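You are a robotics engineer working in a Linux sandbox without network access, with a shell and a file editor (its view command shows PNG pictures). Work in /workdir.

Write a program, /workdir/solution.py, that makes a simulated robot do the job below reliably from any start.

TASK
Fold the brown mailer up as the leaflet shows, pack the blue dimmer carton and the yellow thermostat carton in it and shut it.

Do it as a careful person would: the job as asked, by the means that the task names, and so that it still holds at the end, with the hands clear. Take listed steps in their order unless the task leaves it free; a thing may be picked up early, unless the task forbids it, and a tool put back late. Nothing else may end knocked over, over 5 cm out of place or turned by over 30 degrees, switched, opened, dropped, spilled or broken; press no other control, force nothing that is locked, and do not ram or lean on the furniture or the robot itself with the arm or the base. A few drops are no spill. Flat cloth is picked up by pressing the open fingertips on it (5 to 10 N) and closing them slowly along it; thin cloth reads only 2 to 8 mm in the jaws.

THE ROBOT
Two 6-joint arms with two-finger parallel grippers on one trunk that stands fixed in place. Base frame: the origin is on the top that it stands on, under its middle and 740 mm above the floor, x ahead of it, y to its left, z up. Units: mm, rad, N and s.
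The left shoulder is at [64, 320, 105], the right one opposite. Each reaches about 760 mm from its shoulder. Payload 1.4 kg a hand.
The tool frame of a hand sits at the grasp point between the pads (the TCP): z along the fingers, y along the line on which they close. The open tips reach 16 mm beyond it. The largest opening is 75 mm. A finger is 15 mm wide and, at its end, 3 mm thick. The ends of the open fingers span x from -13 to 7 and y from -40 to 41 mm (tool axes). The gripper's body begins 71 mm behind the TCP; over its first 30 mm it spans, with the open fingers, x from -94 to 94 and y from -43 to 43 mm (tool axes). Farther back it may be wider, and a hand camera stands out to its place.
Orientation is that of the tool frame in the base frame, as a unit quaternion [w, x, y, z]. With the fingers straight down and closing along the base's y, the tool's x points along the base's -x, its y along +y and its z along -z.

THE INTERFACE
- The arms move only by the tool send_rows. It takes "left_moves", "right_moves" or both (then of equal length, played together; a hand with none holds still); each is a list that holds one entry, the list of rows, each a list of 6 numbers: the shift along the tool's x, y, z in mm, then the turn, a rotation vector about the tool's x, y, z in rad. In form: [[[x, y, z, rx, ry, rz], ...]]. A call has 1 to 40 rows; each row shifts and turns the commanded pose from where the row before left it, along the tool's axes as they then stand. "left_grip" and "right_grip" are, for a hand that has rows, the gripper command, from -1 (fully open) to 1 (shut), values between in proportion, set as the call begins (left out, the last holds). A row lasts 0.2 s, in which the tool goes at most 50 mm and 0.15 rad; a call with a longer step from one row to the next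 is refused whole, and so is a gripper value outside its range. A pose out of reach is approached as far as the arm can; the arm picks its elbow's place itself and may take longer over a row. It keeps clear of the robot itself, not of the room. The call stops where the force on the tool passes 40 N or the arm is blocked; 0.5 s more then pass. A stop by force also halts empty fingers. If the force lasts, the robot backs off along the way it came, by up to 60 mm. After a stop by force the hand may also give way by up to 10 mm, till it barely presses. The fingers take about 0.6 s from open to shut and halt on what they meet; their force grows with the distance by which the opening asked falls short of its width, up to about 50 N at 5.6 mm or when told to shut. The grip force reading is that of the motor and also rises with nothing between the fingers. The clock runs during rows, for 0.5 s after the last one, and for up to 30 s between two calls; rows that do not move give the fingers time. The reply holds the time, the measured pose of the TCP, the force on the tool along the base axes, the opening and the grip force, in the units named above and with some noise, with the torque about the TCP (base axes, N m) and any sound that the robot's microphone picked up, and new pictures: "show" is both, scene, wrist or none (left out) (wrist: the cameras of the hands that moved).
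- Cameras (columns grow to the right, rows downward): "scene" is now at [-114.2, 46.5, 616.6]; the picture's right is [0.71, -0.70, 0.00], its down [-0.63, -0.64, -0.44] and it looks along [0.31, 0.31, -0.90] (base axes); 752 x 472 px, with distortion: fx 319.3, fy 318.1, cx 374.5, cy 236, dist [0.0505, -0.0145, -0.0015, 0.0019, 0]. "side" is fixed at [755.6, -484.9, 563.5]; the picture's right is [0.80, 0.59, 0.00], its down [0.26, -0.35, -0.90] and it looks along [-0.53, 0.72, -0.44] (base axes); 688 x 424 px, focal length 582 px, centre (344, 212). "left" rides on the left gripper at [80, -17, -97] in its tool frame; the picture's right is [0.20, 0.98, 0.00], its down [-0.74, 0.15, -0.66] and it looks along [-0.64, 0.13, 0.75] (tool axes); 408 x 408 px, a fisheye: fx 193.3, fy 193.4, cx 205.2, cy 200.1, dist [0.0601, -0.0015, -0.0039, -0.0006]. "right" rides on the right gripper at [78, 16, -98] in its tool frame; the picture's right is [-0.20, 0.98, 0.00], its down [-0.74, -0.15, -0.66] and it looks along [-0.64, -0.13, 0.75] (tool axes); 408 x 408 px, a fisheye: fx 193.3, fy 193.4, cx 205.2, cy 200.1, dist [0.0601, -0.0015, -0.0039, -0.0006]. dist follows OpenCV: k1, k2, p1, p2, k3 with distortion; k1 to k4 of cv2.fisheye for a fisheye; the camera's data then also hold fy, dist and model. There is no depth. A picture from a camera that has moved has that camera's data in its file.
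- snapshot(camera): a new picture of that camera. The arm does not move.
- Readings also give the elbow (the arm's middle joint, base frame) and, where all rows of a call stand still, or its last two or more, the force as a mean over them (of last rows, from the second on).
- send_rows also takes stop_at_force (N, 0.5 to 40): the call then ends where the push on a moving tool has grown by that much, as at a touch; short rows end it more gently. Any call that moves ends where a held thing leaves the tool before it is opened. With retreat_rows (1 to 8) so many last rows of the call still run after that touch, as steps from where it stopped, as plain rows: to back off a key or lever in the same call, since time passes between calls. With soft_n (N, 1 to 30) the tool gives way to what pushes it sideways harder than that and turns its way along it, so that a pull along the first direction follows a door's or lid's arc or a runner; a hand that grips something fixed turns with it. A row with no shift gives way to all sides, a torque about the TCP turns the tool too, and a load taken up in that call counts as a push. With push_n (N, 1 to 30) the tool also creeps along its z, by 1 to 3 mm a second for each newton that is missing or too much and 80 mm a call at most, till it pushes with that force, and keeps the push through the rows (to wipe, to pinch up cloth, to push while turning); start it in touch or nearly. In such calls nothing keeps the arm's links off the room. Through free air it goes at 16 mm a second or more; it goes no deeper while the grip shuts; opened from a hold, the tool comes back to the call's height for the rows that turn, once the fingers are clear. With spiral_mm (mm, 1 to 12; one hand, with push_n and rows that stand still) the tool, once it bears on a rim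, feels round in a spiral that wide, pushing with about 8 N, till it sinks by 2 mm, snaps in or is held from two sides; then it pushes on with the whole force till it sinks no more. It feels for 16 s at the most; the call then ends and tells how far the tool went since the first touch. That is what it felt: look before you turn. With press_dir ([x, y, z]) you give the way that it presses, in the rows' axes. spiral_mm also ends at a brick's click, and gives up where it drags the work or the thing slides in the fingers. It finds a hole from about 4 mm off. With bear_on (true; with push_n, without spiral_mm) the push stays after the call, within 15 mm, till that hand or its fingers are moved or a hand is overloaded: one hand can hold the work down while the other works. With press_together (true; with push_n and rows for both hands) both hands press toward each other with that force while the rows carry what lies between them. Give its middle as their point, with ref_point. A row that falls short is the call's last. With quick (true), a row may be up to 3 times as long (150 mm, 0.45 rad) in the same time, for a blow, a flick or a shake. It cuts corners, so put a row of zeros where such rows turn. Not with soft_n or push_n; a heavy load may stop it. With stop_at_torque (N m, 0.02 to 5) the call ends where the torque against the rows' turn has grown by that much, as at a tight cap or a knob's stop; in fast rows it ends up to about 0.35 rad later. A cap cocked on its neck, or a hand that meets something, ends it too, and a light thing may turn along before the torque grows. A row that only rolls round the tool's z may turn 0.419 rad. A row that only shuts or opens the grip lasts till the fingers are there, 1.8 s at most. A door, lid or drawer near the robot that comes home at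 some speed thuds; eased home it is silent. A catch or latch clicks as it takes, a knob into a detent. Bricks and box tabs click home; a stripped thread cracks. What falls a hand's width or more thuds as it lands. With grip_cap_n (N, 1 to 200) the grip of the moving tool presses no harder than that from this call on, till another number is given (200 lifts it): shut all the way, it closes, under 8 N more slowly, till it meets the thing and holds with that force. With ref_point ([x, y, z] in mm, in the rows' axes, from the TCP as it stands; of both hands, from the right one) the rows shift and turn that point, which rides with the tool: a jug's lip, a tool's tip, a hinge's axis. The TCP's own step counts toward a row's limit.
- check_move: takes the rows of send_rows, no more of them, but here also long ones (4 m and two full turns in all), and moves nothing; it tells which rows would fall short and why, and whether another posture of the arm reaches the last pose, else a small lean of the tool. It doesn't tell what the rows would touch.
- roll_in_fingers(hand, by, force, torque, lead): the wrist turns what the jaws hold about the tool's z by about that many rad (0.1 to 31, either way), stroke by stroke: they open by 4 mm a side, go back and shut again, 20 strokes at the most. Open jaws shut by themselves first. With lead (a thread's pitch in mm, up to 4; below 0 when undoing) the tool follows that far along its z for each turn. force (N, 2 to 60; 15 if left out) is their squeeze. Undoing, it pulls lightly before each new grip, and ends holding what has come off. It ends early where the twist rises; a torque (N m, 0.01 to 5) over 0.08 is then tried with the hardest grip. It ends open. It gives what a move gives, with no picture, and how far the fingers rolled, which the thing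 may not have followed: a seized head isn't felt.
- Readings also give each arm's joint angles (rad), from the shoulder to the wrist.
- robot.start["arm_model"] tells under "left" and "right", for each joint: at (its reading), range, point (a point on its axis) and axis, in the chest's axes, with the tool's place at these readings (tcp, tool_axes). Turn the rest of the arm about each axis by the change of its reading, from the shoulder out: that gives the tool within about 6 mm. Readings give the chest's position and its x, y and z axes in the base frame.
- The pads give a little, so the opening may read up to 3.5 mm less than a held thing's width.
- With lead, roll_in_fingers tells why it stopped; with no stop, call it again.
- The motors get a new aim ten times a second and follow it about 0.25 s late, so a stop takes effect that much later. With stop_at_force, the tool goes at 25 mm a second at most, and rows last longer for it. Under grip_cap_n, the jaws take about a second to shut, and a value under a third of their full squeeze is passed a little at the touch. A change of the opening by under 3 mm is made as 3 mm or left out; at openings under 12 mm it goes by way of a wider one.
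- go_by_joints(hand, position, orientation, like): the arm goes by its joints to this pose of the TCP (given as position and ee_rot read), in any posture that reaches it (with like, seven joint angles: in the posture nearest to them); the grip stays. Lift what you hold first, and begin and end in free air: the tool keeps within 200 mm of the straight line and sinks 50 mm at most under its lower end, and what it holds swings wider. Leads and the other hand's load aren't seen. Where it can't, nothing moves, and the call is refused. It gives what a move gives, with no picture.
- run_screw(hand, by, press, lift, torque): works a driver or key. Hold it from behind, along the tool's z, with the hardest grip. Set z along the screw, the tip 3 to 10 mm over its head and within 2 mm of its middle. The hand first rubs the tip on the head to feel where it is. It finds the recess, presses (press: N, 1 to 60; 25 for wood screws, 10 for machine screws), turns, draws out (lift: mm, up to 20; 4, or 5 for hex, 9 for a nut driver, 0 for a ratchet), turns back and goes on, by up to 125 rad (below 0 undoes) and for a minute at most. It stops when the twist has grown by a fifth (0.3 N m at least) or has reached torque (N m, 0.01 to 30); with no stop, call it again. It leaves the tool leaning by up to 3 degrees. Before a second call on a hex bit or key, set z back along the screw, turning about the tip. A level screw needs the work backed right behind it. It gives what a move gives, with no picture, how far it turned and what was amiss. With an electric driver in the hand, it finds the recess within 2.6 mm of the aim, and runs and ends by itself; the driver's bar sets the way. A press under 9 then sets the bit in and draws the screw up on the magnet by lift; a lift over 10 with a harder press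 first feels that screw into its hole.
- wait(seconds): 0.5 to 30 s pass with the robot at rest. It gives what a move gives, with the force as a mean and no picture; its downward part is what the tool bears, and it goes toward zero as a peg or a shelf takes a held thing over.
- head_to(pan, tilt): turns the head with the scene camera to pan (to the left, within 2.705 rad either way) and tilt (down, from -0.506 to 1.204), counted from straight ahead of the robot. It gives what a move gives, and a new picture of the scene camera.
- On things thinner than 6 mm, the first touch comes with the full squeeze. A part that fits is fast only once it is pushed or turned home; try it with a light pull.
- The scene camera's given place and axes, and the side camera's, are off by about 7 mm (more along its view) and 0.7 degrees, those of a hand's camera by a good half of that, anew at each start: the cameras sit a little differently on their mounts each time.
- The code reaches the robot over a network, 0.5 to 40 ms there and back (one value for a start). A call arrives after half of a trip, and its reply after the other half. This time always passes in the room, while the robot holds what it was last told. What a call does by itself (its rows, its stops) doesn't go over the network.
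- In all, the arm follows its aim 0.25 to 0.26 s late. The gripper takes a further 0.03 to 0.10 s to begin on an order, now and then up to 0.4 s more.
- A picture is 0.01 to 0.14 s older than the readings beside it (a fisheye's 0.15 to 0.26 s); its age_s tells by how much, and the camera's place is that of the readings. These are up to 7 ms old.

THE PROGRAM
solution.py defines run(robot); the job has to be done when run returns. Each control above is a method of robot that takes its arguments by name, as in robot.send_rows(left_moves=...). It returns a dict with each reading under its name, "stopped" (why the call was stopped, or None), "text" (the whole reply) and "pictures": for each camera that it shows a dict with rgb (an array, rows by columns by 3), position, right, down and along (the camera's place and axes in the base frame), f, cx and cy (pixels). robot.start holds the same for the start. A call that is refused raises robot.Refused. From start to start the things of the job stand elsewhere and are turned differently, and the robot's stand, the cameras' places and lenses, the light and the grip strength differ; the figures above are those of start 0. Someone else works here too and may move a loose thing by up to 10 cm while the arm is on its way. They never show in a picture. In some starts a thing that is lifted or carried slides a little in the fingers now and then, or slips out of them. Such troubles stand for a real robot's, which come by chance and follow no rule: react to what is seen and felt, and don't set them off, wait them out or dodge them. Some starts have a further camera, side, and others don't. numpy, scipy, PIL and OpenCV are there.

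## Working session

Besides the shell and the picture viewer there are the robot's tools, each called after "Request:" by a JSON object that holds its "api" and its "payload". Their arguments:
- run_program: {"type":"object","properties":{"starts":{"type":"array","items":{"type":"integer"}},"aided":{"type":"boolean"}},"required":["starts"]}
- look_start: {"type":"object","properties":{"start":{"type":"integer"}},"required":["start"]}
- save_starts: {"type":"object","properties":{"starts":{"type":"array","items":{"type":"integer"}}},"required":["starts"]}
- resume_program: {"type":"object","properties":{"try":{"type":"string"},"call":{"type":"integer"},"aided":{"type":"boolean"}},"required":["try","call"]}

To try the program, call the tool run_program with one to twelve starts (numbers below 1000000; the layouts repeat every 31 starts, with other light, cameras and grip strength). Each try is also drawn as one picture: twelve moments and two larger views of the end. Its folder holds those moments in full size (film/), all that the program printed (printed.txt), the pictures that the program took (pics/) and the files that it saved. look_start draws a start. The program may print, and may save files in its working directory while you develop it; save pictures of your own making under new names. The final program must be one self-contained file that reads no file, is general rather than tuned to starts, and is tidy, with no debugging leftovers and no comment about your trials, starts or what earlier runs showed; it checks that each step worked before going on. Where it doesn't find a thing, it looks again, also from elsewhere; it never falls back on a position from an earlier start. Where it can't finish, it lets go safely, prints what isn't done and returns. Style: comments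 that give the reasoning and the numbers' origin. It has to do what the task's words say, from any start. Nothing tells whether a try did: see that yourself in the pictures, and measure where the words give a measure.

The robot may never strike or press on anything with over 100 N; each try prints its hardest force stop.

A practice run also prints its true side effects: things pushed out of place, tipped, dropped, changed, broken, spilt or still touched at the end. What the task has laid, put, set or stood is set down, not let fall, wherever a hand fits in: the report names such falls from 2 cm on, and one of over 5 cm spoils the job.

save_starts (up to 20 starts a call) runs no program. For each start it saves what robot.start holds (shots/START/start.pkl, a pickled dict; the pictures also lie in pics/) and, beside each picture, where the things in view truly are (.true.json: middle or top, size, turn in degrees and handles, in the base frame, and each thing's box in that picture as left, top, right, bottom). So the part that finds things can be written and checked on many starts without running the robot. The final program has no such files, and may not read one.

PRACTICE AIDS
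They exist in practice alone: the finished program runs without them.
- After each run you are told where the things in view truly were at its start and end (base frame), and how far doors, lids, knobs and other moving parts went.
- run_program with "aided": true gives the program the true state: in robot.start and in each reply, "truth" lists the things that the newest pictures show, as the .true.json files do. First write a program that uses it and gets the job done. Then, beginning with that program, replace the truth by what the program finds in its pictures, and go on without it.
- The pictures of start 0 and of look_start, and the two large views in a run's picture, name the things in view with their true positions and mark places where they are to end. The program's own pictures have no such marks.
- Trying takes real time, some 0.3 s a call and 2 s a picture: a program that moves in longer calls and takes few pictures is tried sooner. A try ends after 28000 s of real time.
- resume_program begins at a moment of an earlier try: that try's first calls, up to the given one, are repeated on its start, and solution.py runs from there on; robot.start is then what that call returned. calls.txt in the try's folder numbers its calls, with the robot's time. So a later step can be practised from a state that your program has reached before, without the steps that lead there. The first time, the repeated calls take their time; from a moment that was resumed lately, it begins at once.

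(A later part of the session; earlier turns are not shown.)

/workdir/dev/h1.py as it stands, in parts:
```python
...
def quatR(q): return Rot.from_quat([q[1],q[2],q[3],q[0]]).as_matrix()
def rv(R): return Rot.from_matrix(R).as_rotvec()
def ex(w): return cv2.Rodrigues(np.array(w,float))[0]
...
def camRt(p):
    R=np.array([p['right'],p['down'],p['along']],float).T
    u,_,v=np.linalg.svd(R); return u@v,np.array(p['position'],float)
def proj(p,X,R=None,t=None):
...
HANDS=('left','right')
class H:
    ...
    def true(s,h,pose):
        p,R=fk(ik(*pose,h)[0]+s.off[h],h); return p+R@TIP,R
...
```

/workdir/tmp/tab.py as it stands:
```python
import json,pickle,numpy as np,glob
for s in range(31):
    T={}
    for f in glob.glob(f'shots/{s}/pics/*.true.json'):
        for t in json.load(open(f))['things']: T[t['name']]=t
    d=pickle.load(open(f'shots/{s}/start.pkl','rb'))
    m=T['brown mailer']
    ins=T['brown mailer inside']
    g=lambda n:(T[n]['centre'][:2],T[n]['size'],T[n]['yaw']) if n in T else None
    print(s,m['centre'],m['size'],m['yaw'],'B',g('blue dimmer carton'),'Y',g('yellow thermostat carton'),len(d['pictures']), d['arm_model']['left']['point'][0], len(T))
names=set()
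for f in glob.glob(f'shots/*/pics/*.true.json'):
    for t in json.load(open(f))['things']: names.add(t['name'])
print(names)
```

View /workdir/start0/pics/000_scene.png

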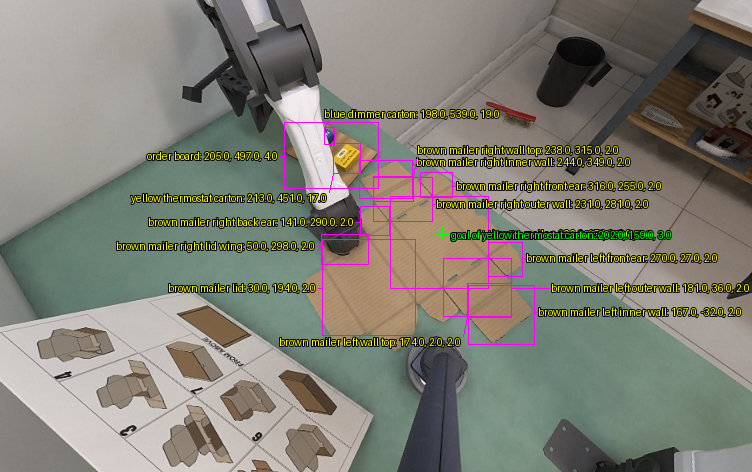

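View /workdir/tmp/a.png

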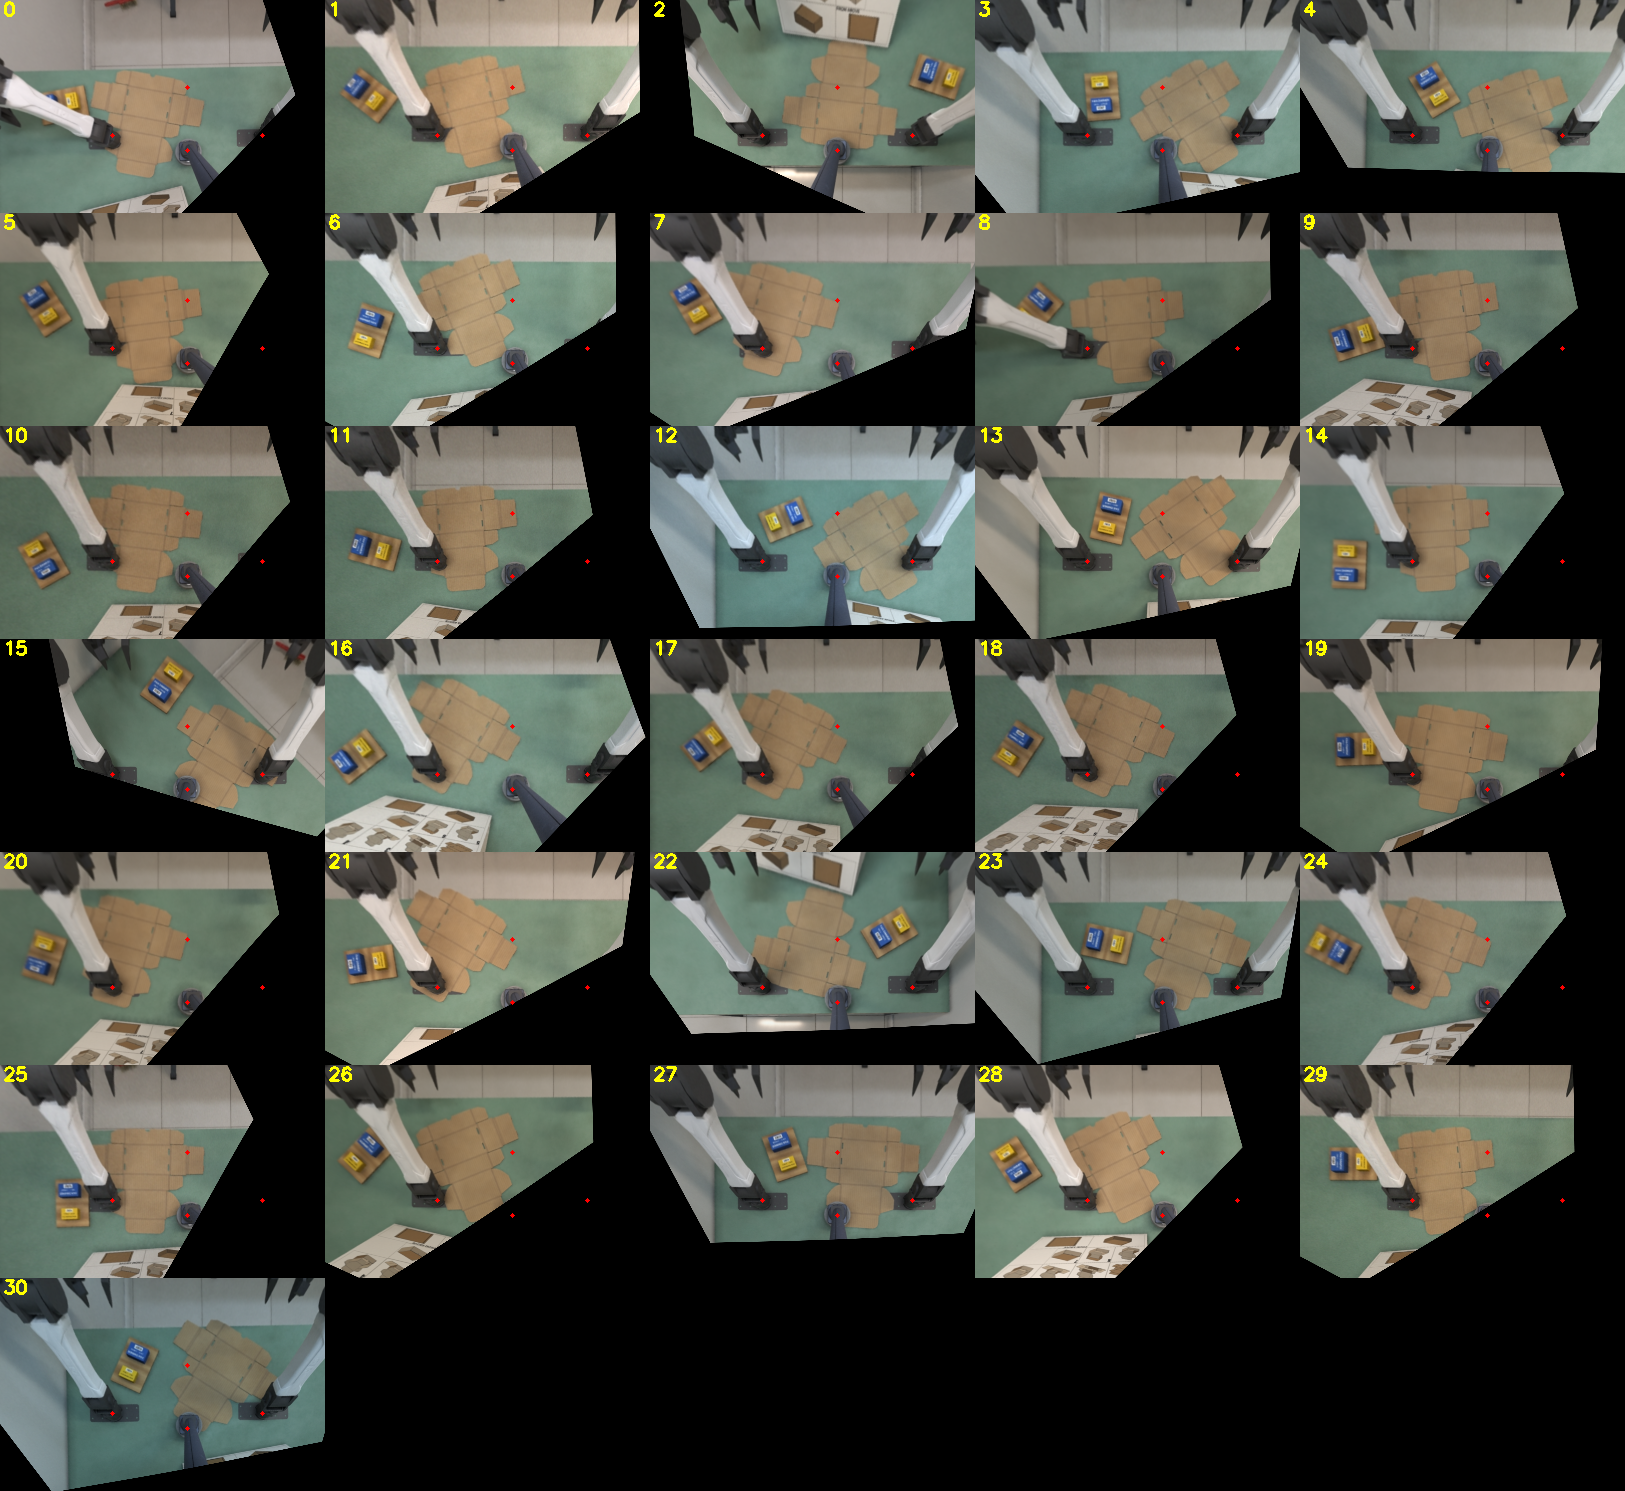

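```bash
cd /workdir && python3 tmp/tab.py; ls runs runs/012*; python3 -c "
import json
for t in json.load(open('shots/27/pics/000_scene.true.json'))['things']: print(t)"
```

```text
0 [206.0, 159.0, 2.0] [186.0, 118.0, 3.0] 79.0 B ([198.0, 539.0], [75.0, 50.0, 22.0], -170.0) Y ([213.0, 451.0], [62.0, 42.0, 18.0], -170.0) 4 [60.0, 300.0, -40.9] 16
1 [220.0, 180.0, 2.0] [186.0, 118.0, 3.0] 104.0 B ([233.0, 598.0], [75.0, 50.0, 22.0], 142.0) Y ([177.0, 527.0], [62.0, 42.0, 18.0], 142.0) 4 [60.0, 300.0, -40.9] 16
2 [145.0, -9.0, 2.0] [186.0, 118.0, 3.0] -97.0 B ([310.0, -353.0], [75.0, 50.0, 22.0], 162.0) Y ([282.0, -438.0], [62.0, 42.0, 18.0], 162.0) 4 [60.0, 300.0, -40.9] 16
3 [200.0, -86.0, 2.0] [186.0, 118.0, 3.0] 121.0 B ([177.0, 238.0], [75.0, 50.0, 22.0], -86.0) Y ([267.0, 244.0], [62.0, 42.0, 18.0], -86.0) 4 [60.0, 300.0, -40.9] 16
4 [177.0, -83.0, 2.0] [186.0, 118.0, 3.0] 110.0 B ([276.0, 244.0], [75.0, 50.0, 22.0], 122.0) Y ([200.0, 197.0], [62.0, 42.0, 18.0], 122.0) 4 [60.0, 300.0, -40.9] 16
5 [211.0, 176.0, 2.0] [186.0, 118.0, 3.0] 97.0 B ([249.0, 595.0], [75.0, 50.0, 22.0], 123.0) Y ([173.0, 546.0], [62.0, 42.0, 18.0], 123.0) 4 [60.0, 300.0, -40.9] 16
6 [277.0, 204.0, 2.0] [186.0, 118.0, 3.0] 112.0 B ([164.0, 552.0], [75.0, 50.0, 22.0], 72.0) Y ([78.0, 579.0], [62.0, 42.0, 18.0], 72.0) 4 [60.0, 300.0, -40.9] 16
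7 [251.0, 238.0, 2.0] [186.0, 118.0, 3.0] 75.0 B ([264.0, 589.0], [75.0, 50.0, 22.0], 120.0) Y ([186.0, 544.0], [62.0, 42.0, 18.0], 120.0) 4 [60.0, 300.0, -40.9] 16
8 [219.0, 135.0, 2.0] [186.0, 118.0, 3.0] 94.0 B ([252.0, 468.0], [75.0, 50.0, 22.0], 48.0) Y ([185.0, 528.0], [62.0, 42.0, 18.0], 48.0) 4 [60.0, 300.0, -40.9] 14
9 [236.0, 184.0, 2.0] [186.0, 118.0, 3.0] 98.0 B ([89.0, 546.0], [75.0, 50.0, 22.0], -162.0) Y ([116.0, 460.0], [62.0, 42.0, 18.0], -162.0) 4 [60.0, 300.0, -40.9] 16
10 [235.0, 169.0, 2.0] [186.0, 118.0, 3.0] 83.0 B ([28.0, 545.0], [75.0, 50.0, 22.0], -61.0) Y ([106.0, 589.0], [62.0, 42.0, 18.0], -61.0) 4 [60.0, 300.0, -40.9] 16
11 [239.0, 215.0, 2.0] [186.0, 118.0, 3.0] 95.0 B ([122.0, 601.0], [75.0, 50.0, 22.0], 165.0) Y ([98.0, 514.0], [62.0, 42.0, 18.0], 165.0) 4 [60.0, 300.0, -40.9] 16
12 [190.0, -124.0, 2.0] [186.0, 118.0, 3.0] 121.0 B ([252.0, 165.0], [75.0, 50.0, 22.0], 22.0) Y ([218.0, 248.0], [62.0, 42.0, 18.0], 22.0) 4 [60.0, 300.0, -40.9] 16
13 [244.0, -86.0, 2.0] [186.0, 118.0, 3.0] 125.0 B ([277.0, 197.0], [75.0, 50.0, 22.0], 77.0) Y ([189.0, 216.0], [62.0, 42.0, 18.0], 77.0) 4 [60.0, 300.0, -40.9] 16
14 [229.0, 222.0, 2.0] [186.0, 118.0, 3.0] 94.0 B ([-5.0, 542.0], [75.0, 50.0, 22.0], -92.0) Y ([84.0, 539.0], [62.0, 42.0, 18.0], -92.0) 4 [60.0, 300.0, -40.9] 16
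15 [178.0, -177.0, 2.0] [186.0, 118.0, 3.0] 59.0 B ([385.0, 104.0], [75.0, 50.0, 22.0], -125.0) Y ([458.0, 52.0], [62.0, 42.0, 18.0], -125.0) 4 [60.0, 300.0, -40.9] 16
16 [268.0, 198.0, 2.0] [186.0, 118.0, 3.0] 60.0 B ([99.0, 649.0], [75.0, 50.0, 22.0], -142.0) Y ([155.0, 578.0], [62.0, 42.0, 18.0], -142.0) 4 [60.0, 300.0, -40.9] 16
17 [255.0, 191.0, 2.0] [186.0, 118.0, 3.0] 64.0 B ([159.0, 570.0], [75.0, 50.0, 22.0], -142.0) Y ([215.0, 500.0], [62.0, 42.0, 18.0], -142.0) 4 [60.0, 300.0, -40.9] 16
18 [258.0, 191.0, 2.0] [186.0, 118.0, 3.0] 67.0 B ([192.0, 568.0], [75.0, 50.0, 22.0], 57.0) Y ([117.0, 618.0], [62.0, 42.0, 18.0], 57.0) 4 [60.0, 300.0, -40.9] 16
19 [212.0, 154.0, 2.0] [186.0, 118.0, 3.0] 80.0 B ([168.0, 557.0], [75.0, 50.0, 22.0], -178.0) Y ([171.0, 467.0], [62.0, 42.0, 18.0], -178.0) 4 [60.0, 300.0, -40.9] 16
20 [279.0, 241.0, 2.0] [186.0, 118.0, 3.0] 75.0 B ([138.0, 589.0], [75.0, 50.0, 22.0], -108.0) Y ([224.0, 561.0], [62.0, 42.0, 18.0], -108.0) 4 [60.0, 300.0, -40.9] 16
21 [280.0, 204.0, 2.0] [186.0, 118.0, 3.0] 60.0 B ([136.0, 603.0], [75.0, 50.0, 22.0], -171.0) Y ([150.0, 514.0], [62.0, 42.0, 18.0], -171.0) 4 [60.0, 300.0, -40.9] 16
22 [154.0, 117.0, 2.0] [186.0, 118.0, 3.0] -105.0 B ([244.0, -169.0], [75.0, 50.0, 22.0], -150.0) Y ([290.0, -246.0], [62.0, 42.0, 18.0], -150.0) 4 [60.0, 300.0, -40.9] 16
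23 [261.0, -120.0, 2.0] [186.0, 118.0, 3.0] 70.0 B ([240.0, 269.0], [75.0, 50.0, 22.0], 167.0) Y ([220.0, 181.0], [62.0, 42.0, 18.0], 167.0) 4 [60.0, 300.0, -40.9] 16
24 [263.0, 214.0, 2.0] [186.0, 118.0, 3.0] 70.0 B ([185.0, 575.0], [75.0, 50.0, 22.0], -28.0) Y ([226.0, 655.0], [62.0, 42.0, 18.0], -28.0) 4 [60.0, 300.0, -40.9] 16
25 [231.0, 165.0, 2.0] [186.0, 118.0, 3.0] 88.0 B ([104.0, 461.0], [75.0, 50.0, 22.0], 91.0) Y ([14.0, 459.0], [62.0, 42.0, 18.0], 91.0) 4 [60.0, 300.0, -40.9] 16
26 [261.0, 207.0, 2.0] [186.0, 118.0, 3.0] 111.0 B ([260.0, 544.0], [75.0, 50.0, 22.0], 46.0) Y ([196.0, 606.0], [62.0, 42.0, 18.0], 46.0) 4 [60.0, 300.0, -40.9] 16
27 [246.0, -106.0, 2.0] [186.0, 118.0, 3.0] 86.0 B ([287.0, 223.0], [75.0, 50.0, 22.0], 109.0) Y ([202.0, 194.0], [62.0, 42.0, 18.0], 109.0) 4 [60.0, 300.0, -40.9] 16
28 [263.0, 229.0, 2.0] [186.0, 118.0, 3.0] 116.0 B ([173.0, 569.0], [75.0, 50.0, 22.0], -57.0) Y ([249.0, 617.0], [62.0, 42.0, 18.0], -57.0) 4 [60.0, 300.0, -40.9] 16
29 [228.0, 201.0, 2.0] [186.0, 118.0, 3.0] 98.0 B ([208.0, 576.0], [75.0, 50.0, 22.0], -180.0) Y ([208.0, 486.0], [62.0, 42.0, 18.0], -180.0) 4 [60.0, 300.0, -40.9] 16
30 [260.0, -157.0, 2.0] [186.0, 118.0, 3.0] 57.0 B ([289.0, 195.0], [75.0, 50.0, 22.0], 65.0) Y ([207.0, 234.0], [62.0, 42.0, 18.0], 65.0) 4 [60.0, 300.0, -40.9] 16
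{'yellow thermostat carton', 'brown mailer tuck flap', 'brown mailer', 'brown mailer left lid wing', 'brown mailer front wall', 'order board', 'brown mailer right wall top', 'brown mailer left front ear', 'brown mailer inside', 'brown mailer left back ear', 'left module board', 'white switch module', 'blue dimmer carton', 'brown mailer left wall top', 'brown mailer right inner wall', 'brown mailer right lid wing', 'brown mailer right outer wall', 'brown mailer lid', 'brown mailer left outer wall', 'brown mailer left inner wall', 'brown mailer right back ear', 'brown mailer right front ear', 'brown mailer back wall', 'mailer leaflet'}
runs:
003_start22
004_start27
005_start27
006_start27
007_start27
008_start27
009_start27
010_start27
011_start27
012_start27

runs/012_start27:
calls.txt
film
film.png
log.pkl
out.txt
pics
printed.txt
solution.py
{'name': 'brown mailer', 'centre': [246.0, -106.0, 2.0], 'size': [186.0, 118.0, 3.0], 'yaw': 86.0, 'tilt': 0, 'foot_top_z': [0.0, 3.0], 'box': [385, 226, 491, 293]}
{'name': 'blue dimmer carton', 'centre': [287.0, 223.0, 19.0], 'size': [75.0, 50.0, 22.0], 'yaw': 109.0, 'tilt': 0, 'foot_top_z': [8.0, 30.0], 'box': [239, 210, 286, 247]}
{'name': 'brown mailer inside', 'top': [242.0, -106.0, 3.0], 'size': [142.0, 91.0], 'yaw': 86.0}
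{'name': 'yellow thermostat carton', 'centre': [202.0, 194.0, 17.0], 'size': [62.0, 42.0, 18.0], 'yaw': 109.0, 'tilt': 0, 'foot_top_z': [8.0, 26.0], 'box': [250, 253, 291, 287]}
{'name': 'brown mailer left front ear', 'centre': [327.0, -229.0, 2.0], 'handles': [[322.0, -249.0, 2.0]], 'moves': 'turns', 'axis': [-1.0, 0.07, 0.0], 'pivot': [331.0, -202.0, 2.0], 'now': -0.0, 'shut_open': [90.0, 0.0], 'box': [485, 209, 515, 236]}
{'name': 'brown mailer left inner wall', 'centre': [233.0, -300.0, 2.0], 'handles': [[231.0, -323.0, 2.0]], 'moves': 'turns', 'axis': [-1.0, 0.07, 0.0], 'pivot': [235.0, -269.0, 2.0], 'now': 0.0, 'shut_open': [90.0, 0.0], 'box': [526, 239, 569, 297]}
{'name': 'brown mailer left wall top', 'centre': [235.0, -266.0, 2.0], 'moves': 'turns', 'axis': [-1.0, 0.07, 0.0], 'pivot': [236.0, -262.0, 2.0], 'now': 0.0, 'shut_open': [90.0, 0.0], 'box': [522, 238, 532, 295]}
{'name': 'order board', 'centre': [247.0, 209.0, 4.0], 'size': [130.0, 190.0, 8.0], 'yaw': 109.0, 'tilt': 0, 'foot_top_z': [0.0, 8.0], 'box': [227, 202, 314, 308]}
{'name': 'brown mailer left outer wall', 'centre': [238.0, -231.0, 2.0], 'moves': 'turns', 'axis': [-1.0, 0.07, 0.0], 'pivot': [240.0, -200.0, 2.0], 'now': -0.0, 'shut_open': [90.0, 0.0], 'box': [488, 234, 529, 297]}
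{'name': 'brown mailer front wall', 'centre': [336.0, -113.0, 2.0], 'moves': 'turns', 'axis': [-0.07, -1.0, 0.0], 'pivot': [305.0, -111.0, 2.0], 'now': 0.0, 'shut_open': [90.0, 0.0], 'box': [392, 200, 487, 234]}
{'name': 'brown mailer right inner wall', 'centre': [260.0, 87.0, 2.0], 'handles': [[261.0, 110.0, 2.0]], 'moves': 'turns', 'axis': [1.0, -0.07, 0.0], 'pivot': [258.0, 56.0, 2.0], 'now': 0.0, 'shut_open': [90.0, 0.0], 'box': [313, 222, 355, 277]}
{'name': 'brown mailer left back ear', 'centre': [149.0, -216.0, 2.0], 'handles': [[152.0, -237.0, 2.0]], 'moves': 'turns', 'axis': [-1.0, 0.07, 0.0], 'pivot': [149.0, -190.0, 2.0], 'now': 0.0, 'shut_open': [90.0, 0.0], 'box': [489, 294, 524, 327]}
{'name': 'brown mailer right wall top', 'centre': [257.0, 53.0, 2.0], 'moves': 'turns', 'axis': [1.0, -0.07, 0.0], 'pivot': [257.0, 49.0, 2.0], 'now': 0.0, 'shut_open': [90.0, 0.0], 'box': [347, 224, 358, 277]}
{'name': 'brown mailer right front ear', 'centre': [343.0, 3.0, 2.0], 'handles': [[341.0, 24.0, 2.0]], 'moves': 'turns', 'axis': [1.0, -0.07, 0.0], 'pivot': [344.0, -23.0, 2.0], 'now': -0.0, 'shut_open': [90.0, 0.0], 'box': [365, 200, 394, 225]}
{'name': 'brown mailer right outer wall', 'centre': [255.0, 18.0, 2.0], 'moves': 'turns', 'axis': [1.0, -0.07, 0.0], 'pivot': [253.0, -13.0, 2.0], 'now': -0.0, 'shut_open': [90.0, 0.0], 'box': [350, 222, 390, 282]}
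{'name': 'brown mailer back wall', 'centre': [156.0, -100.0, 2.0], 'moves': 'turns', 'axis': [0.07, 1.0, 0.0], 'pivot': [188.0, -102.0, 2.0], 'now': -0.0, 'shut_open': [90.0, 0.0], 'box': [383, 281, 492, 327]}
```

```bash
cd /workdir && ls runs/005_start27/pics | head -50; python3 - <<'E'
import cv2,numpy as np,glob
ims=[cv2.imread(f'shots/{s}/pics/000_{h}.png') for s,h in((27,'left'),(27,'right'),(0,'left'),(2,'left'))]
fs=sorted(glob.glob('runs/00[45]*/pics/*_left.png'));print(len(fs))
ims+= [cv2.imread(f) for f in fs[2:18:4]]
cv2.imwrite('tmp/s.png',np.vstack([np.hstack(ims[:4]),np.hstack(ims[4:8])]))
E
cat dev/arm.py; cat dev/e1.py
```

```text
000_left.json
000_left.png
000_right.json
000_right.png
000_scene.json
000_scene.png
000_side.json
000_side.png
001_scene.json
001_scene.png
003_scene.json
003_scene.png
004_left.json
004_left.png
005_left.json
005_left.png
007_left.json
007_left.png
008_left.json
008_left.png
009_left.json
009_left.png
010_left.json
010_left.png
012_left.json
012_left.png
013_left.json
013_left.png
014_left.json
014_left.png
015_left.json
015_left.png
016_left.json
016_left.png
018_left.json
018_left.png
019_left.json
019_left.png
020_left.json
020_left.png
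022_left.json
022_left.png
023_left.json
023_left.png
026_right.json
026_right.png
027_right.json
027_right.png
029_right.json
029_right.png
20
import numpy as np
from scipy.spatial.transform import Rotation as Rot
def ex(w): return Rot.from_rotvec(w).as_matrix()
def rv(R): return Rot.from_matrix(R).as_rotvec()
PT=np.array([[60,0,64],[80,0,105],[80,0,369],[20,0,614],[20,0,688],[20,0,723.]]);TCP=np.array([64,0,854.3])
LO=np.array([-2.58309,-1.53589,.03491,-1.53589,-1.53589,-2.05949]);HI=np.array([3.01942,2.05949,3.05433,1.53589,1.53589,2.05949])
AX=np.array([[0,0,1],[0,1,0],[0,1,0],[0,1,0],[1,0,0],[0,0,1.]])
def qof(r,h):
    q=np.array(r[h+'_joint angles'])[[0,1,3,4,5,6]]-[0,0,0,0,np.pi/2,0]
    return q*([-1,1,1,1,-1,-1] if h=='left' else 1)
COM=np.array([[70,0,90],[80,0,237],[45,0,490],[5,0,665],[15,0,705],[20,0,770.]]);MASS=np.array([.12,1.24,.85,.46,.35,.75])
def fk(q,h):
    R=np.eye(3);t=np.array([0,300. if h=='left' else -300.,0]);P=[];A=[];C=[]
    for k in range(6):
        P.append(R@PT[k]+t);A.append(R@AX[k]);r=ex(AX[k]*q[k]);t=t+R@(PT[k]-r@PT[k]);R=R@r;C.append(R@COM[k]+t)
    P=np.array(P);A=np.array(A);C=np.array(C)
    tau=np.array([A[k]@np.cross(C[k:]-P[k],[0,0,-9.81e-3]).T@MASS[k:] for k in range(6)])
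    return R@TCP+t,R,P,A,tau
def run(robot):
    h=H(robot)
    r=robot.head_to(pan=0.0,tilt=1.15); h.note('head',r)
    h.go('park',left=([300,330,130],DOWN),right=([330,-400,130],DOWN))
    h.snap('scene')
    rng=np.random.default_rng(0)
    for hand,sg in(('left',1),('right',-1)):
        for k in range(16):
            p=np.array([rng.uniform(200,380),rng.uniform(-150,50) if sg>0 else rng.uniform(-200,50),rng.uniform(60,125)])
            az=np.arctan2(p[1]-sg*300,p[0]-60)
            R=Rz(az)@ex([0,rng.uniform(-.5,.5)*(1 if sg<0 else .5)-.1,0])@ex([rng.uniform(-.4,.4),0,0])@Rz(rng.uniform(-1.3,1.3))@DOWN
            h.go('cal',hold=2,show='wrist',**{hand:(p,R),hand+'_grip':[-1,1,0][k%3]})
        h.go('park',**{hand:([300,sg*380,130],DOWN)})
    h.save()
```

View /workdir/tmp/s.png

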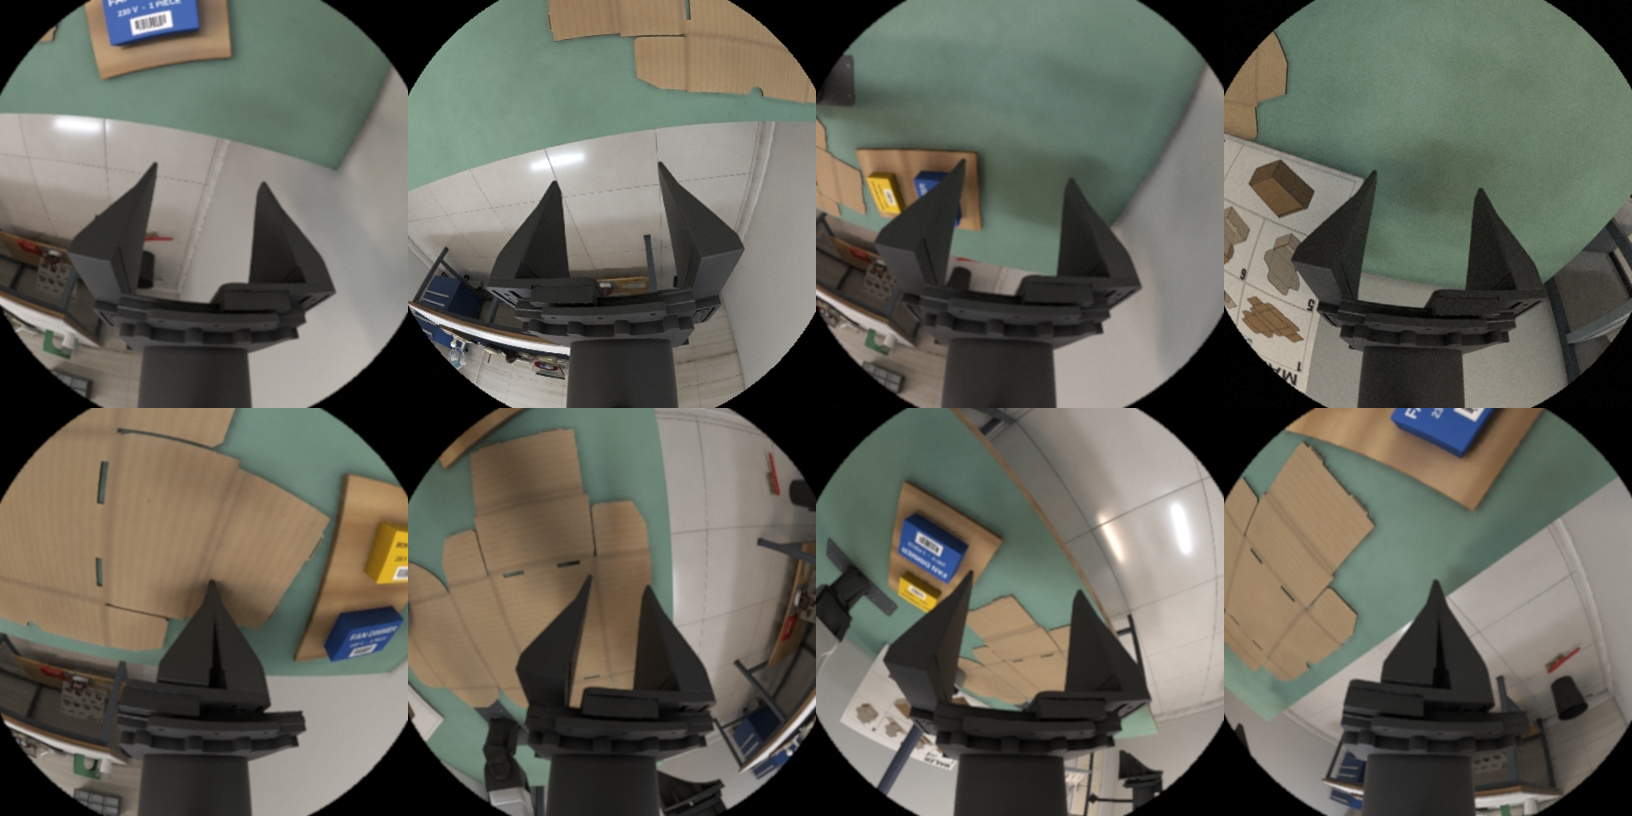

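```bash
cd /workdir && cat > tmp/fing.py <<'E'
import sys,pickle;sys.path.insert(0,'dev')
from h1 import *
np.set_printoptions(precision=2)
def ray(p,uv):
    x=(uv-[p['cx'],p['cy']])/[p['f'],p['fy']];r=np.linalg.norm(x,axis=-1);th=r.copy();d=p['dist']
    for i in range(10): t2=th*th;th=r/(1+t2*(d[0]+t2*(d[1]+t2*(d[2]+t2*d[3]))))
    return np.c_[x/r[:,None]*np.sin(th)[:,None],np.cos(th)]
S=5;cv=np.full((2,550,750,3),255,np.uint8)
for s in range(31):
    d=pickle.load(open(f'shots/{s}/start.pkl','rb'))
    for h in HANDS:
        p=d['pictures'][h];R,t=camRt(p);R0=quatR(d[h+'_ee_rot']);ct=R0.T@(t-np.array(d[h+'_position']));cR=R0.T@R
        if s<5:print(s,h,ct,np.degrees(rv(cR)),p['f'],p['cx'],p['cy'],d[h+'_gripper_width'])
        g=cv2.resize(p['rgb'][...,1],None,fx=4,fy=4,interpolation=cv2.INTER_CUBIC)
        c=np.vstack([c[:,0] for c in cv2.findContours((g<85).astype(np.uint8),cv2.RETR_LIST,cv2.CHAIN_APPROX_NONE)[0]])
        uv=(c+.5)/4-.5;uv=uv[(uv[:,1]>140)&(uv[:,1]<300)&(abs(uv[:,0]-204)<140)]
        r=ray(p,uv)@cR.T
        X=ct+r*((6-ct[0])/r[:,0])[:,None]
        col=(255,0,0) if h=='left' else (0,0,255)
        for x in X:
            if abs(x[1])<74 and -80<x[2]<29: cv[0,int((30-x[2])*S),int((x[1]+75)*S)]=col
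        for sg in(1,-1):
            k=(sg*37.5-ct[1])/r[:,1];X=ct+r*k[:,None];X=X[k>0]
            if (sg>0)==(h=='left'):
              for x in X:
                if -110<x[0]<39 and -80<x[2]<29: cv[1,int((30-x[2])*S),int((x[0]+110)*S)]=col
for k in range(2):
    for v in range(0,550,50):cv[k,v,::4]=0
    for v in range(25 if k==0 else 0,750,50):cv[k,::4,v]=0
cv2.imwrite('tmp/s.png',np.hstack(cv))
E
python3 tmp/fing.py
```

```text
0 left [ 78.91 -17.87 -96.32] [-34.27 -27.87  74.72] 193.3 205.2 200.1 75.0
0 right [ 79.92  16.54 -98.25] [-29.47 -36.13  96.77] 193.3 205.2 200.1 75.0
1 left [ 77.7  -17.13 -97.22] [-34.35 -27.88  74.84] 193.3 205.2 200.1 75.0
1 right [ 79.75  15.98 -98.38] [-29.43 -36.11  96.88] 193.3 205.2 200.1 75.0
2 left [ 77.47 -16.08 -97.45] [-34.37 -28.09  74.7 ] 193.3 205.2 200.1 75.0
2 right [ 79.32  15.56 -98.16] [-29.48 -36.28  96.85] 193.3 205.2 200.1 75.0
3 left [ 77.18 -17.04 -97.06] [-34.34 -27.92  74.78] 193.3 205.2 200.1 75.0
3 right [ 79.85  15.68 -98.4 ] [-29.44 -36.29  96.76] 193.3 205.2 200.1 75.0
4 left [ 77.3  -16.33 -97.13] [-34.41 -28.01  74.68] 193.3 205.2 200.1 75.0
4 right [ 79.59  15.3  -98.42] [-29.61 -36.2   96.78] 193.3 205.2 200.1 75.0
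```

View /workdir/tmp/s.png

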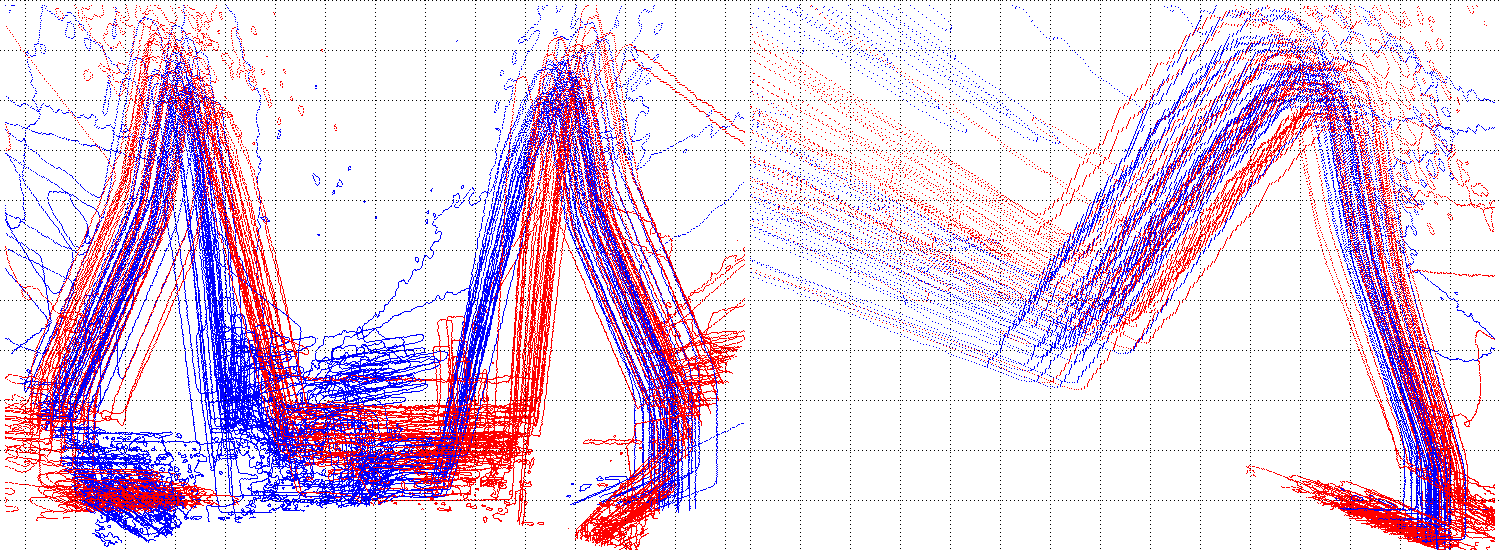

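```bash
cd /workdir && cat > tmp/fing2.py <<'E'
import sys,pickle;sys.path.insert(0,'dev')
from h1 import *
np.set_printoptions(precision=2)
Dt=[]
for s in range(31):
    d=pickle.load(open(f'shots/{s}/start.pkl','rb'))
    for h in HANDS:
        p=d['pictures'][h];R,t=camRt(p);R0=quatR(d[h+'_ee_rot']);ct=R0.T@(t-np.array(d[h+'_position']));cR=R0.T@R
        Dt.append([p,cR,ct,cv2.GaussianBlur(p['rgb'].astype(np.float32).mean(2),(0,0),.6),np.zeros(6),h])
for h in HANDS:
    print(h,np.mean([d[2] for d in Dt if d[5]==h],0),np.std([d[2] for d in Dt if d[5]==h],0),np.mean([rv(d[1]) for d in Dt if d[5]==h],0)*57.2958,np.std([rv(d[1]) for d in Dt if d[5]==h],0)*57.3)
ZO=np.array([13,6,0,-6,-12,-20,-30,-40,-48.]);ZI=np.array([13,6,0,-8,-16,-24.])
m=np.r_[[40.5,42,43.5,45,47.5,51,55,59,62],[-5,-9,-13,-20,-27,-34],16,-52]
def model(m):
    X=[];N=[];T=[]
    for sg in(1,-1):
        z=np.arange(12,-47,-2.);y=np.interp(-z,-ZO,m[:9]);X+=[np.c_[6+0*z,sg*y,z]];T+=[np.c_[0*z,sg*(np.interp(-z+1,-ZO,m[:9])-y),0*z-1]];N+=[np.tile([0,sg,0],(len(z),1))]
        z=np.arange(12,-23,-2.);x=np.interp(-z,-ZI,m[9:15]);X+=[np.c_[x,sg*37.5+0*z,z]];T+=[np.c_[(np.interp(-z+1,-ZI,m[9:15])-x),0*z,0*z-1]];N+=[np.tile([0,-sg,0],(len(z),1))]
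    return np.vstack(X),np.vstack(T),np.vstack(N)
def meas(d,m,rg):
    p,cR,ct,F,x,h=d;R=ex(x[3:]/140)@cR;t=ct+x[:3];X,T,N=model(m)
    uv=proj(p,X,R,t);tn=proj(p,X+T,R,t)-uv;nn=np.c_[tn[:,1],-tn[:,0]];nn/=np.linalg.norm(nn,axis=1)[:,None]
    nn*=np.sign(((proj(p,X+N,R,t)-uv)*nn).sum(1))[:,None]
    s=np.arange(-rg-1,rg+1.01,.5);q=uv[:,None]+nn[:,None]*s[:,None];v=mc(F,[q[...,1],q[...,0]],order=1)
    g=(v[:,4:]-v[:,:-4])*(v[:,:-4]<100);s=s[2:-2];k=g.argmax(1);ok=(g.max(1)>14)&(k>0)&(k<len(s)-1)
    w=np.clip(g-.5*g.max(1)[:,None],0,None)*(abs(np.arange(len(s))-k[:,None])<4)
    return uv+nn*((w*s).sum(1)/(w.sum(1)+1e-9))[:,None],nn,ok
def res(d,m,x,M):
    p,cR,ct=d[:3];return ((proj(p,model(m)[0],ex(x[3:]/140)@cR,ct+x[:3])-M[0])*M[1]).sum(1)*M[2]
PR=np.r_[[1/3.]*3,[1/.6]*3]*.5
for it,rg in enumerate([14,10,7,5,4,3,3,2.5,2.5,2.5,2.5]):
    A=np.zeros((17,17));b=np.zeros(17);rr=[];st=[]
    for d in Dt:
        M=meas(d,m,rg)
        for j in range(3):
            x=d[4];r=res(d,m,x,M);J=np.array([(res(d,m,x+e*.01,M)-r)/.01 for e in np.eye(6)]).T;w=1/(1+(r/(rg/5))**2)/6
            Hh=J.T@(J*w[:,None])+np.diag(PR**2);d[4]=x-np.linalg.solve(Hh,J.T@(w*r)+PR**2*x)
        x=d[4];r=res(d,m,x,M);K=np.array([(res(d,m+e*.01,x,M)-r)/.01 for e in np.eye(17)]).T
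        B=J.T@(K*w[:,None]);A+=K.T@(K*w[:,None])-B.T@np.linalg.solve(Hh,B);b+=K.T@(w*r);rr.append(np.median(abs(r[M[2]])));st.append(M[2].mean())
    if it>0:m=m-np.linalg.solve(A+np.eye(17)*.01,b)
    X=np.array([d[4] for d in Dt]);print(rg,np.round(np.median(rr),2),np.round(max(rr),2),m[:15])
for k in(0,1):print(X[k::2].mean(0),X[k::2].std(0))
print(np.sqrt(np.diag(np.linalg.inv(Hh)))*.5)
print(X[54],X[55])
ims=[]
for d in Dt[::8]:
    im=cv2.resize(d[0]['rgb'][130:310,50:360,::-1],None,fx=2.5,fy=2.5,interpolation=cv2.INTER_CUBIC);x=d[4]
    P=np.vstack([model(m)[0],[[6,39,16],[6,-39,16]]])
    for u in proj(d[0],P,ex(x[3:]/140)@d[1],d[2]+x[:3]): cv2.circle(im,tuple(((u-[50,130]+.5)*2.5-.5).round().astype(int)),1,(0,0,255),-1)
    ims.append(im)
cv2.imwrite('tmp/s.png',np.vstack([np.hstack(ims[:2]),np.hstack(ims[2:4])]))
E
python3 tmp/fing2.py
```

```text
left [ 78.29 -16.41 -97.06] [1.   0.83 0.39] [-34.38 -27.96  74.71] [0.05 0.06 0.06]
right [ 78.93  16.16 -98.24] [0.97 0.81 0.18] [-29.51 -36.26  96.8 ] [0.08 0.08 0.07]
14 0.51 0.83 [ 40.5  42.   43.5  45.   47.5  51.   55.   59.   62.   -5.   -9.  -13.  -20.  -27.  -34. ]
10 0.46 0.64 [ 39.86  40.99  42.12  42.72  44.04  47.62  51.82  56.11  59.45  -7.03 -12.84 -18.69 -24.44 -29.85 -35.32]
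7 0.16 0.27 [ 39.88  41.01  42.27  43.2   44.14  47.43  51.65  55.88  59.24  -7.18 -13.31 -18.65 -24.19 -29.73 -35.24]
5 0.11 0.2 [ 39.74  40.96  42.06  43.15  44.12  47.3   51.55  55.77  59.14  -6.88 -13.24 -18.62 -24.05 -29.62 -35.09]
4 0.11 0.23 [ 39.69  40.96  42.03  43.12  44.12  47.26  51.51  55.72  59.09  -6.78 -13.17 -18.55 -23.99 -29.55 -35.06]
3 0.11 0.22 [ 39.69  40.97  42.03  43.13  44.13  47.26  51.52  55.73  59.1   -6.72 -13.1  -18.49 -23.95 -29.51 -35.08]
3 0.12 0.22 [ 39.68  40.97  42.03  43.12  44.13  47.25  51.52  55.73  59.1   -6.71 -13.08 -18.48 -23.94 -29.5  -35.09]
2.5 0.12 0.22 [ 39.69  40.98  42.04  43.13  44.15  47.26  51.53  55.75  59.11  -6.68 -13.05 -18.45 -23.91 -29.48 -35.11]
2.5 0.11 0.22 [ 39.69  40.98  42.05  43.13  44.15  47.27  51.53  55.75  59.11  -6.66 -13.04 -18.44 -23.91 -29.48 -35.12]
2.5 0.12 0.22 [ 39.7   40.98  42.05  43.14  44.15  47.27  51.54  55.75  59.11  -6.66 -13.04 -18.43 -23.9  -29.48 -35.13]
2.5 0.12 0.22 [ 39.69  40.98  42.05  43.14  44.15  47.27  51.54  55.75  59.12  -6.66 -13.04 -18.43 -23.9  -29.48 -35.13]
[-0.27  0.86 -0.58 -0.11 -0.02 -0.03] [3.58 2.73 3.97 0.25 0.13 0.11]
[-1.72 -0.08  0.62 -0.16 -0.03  0.08] [4.41 2.94 3.21 0.3  0.15 0.14]
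[0.4  0.57 0.69 0.45 0.54 0.56]
[-5.45 -2.6  -0.46  0.08  0.03  0.09] [-1.71  3.6  -1.94 -0.25 -0.3  -0.  ]
```

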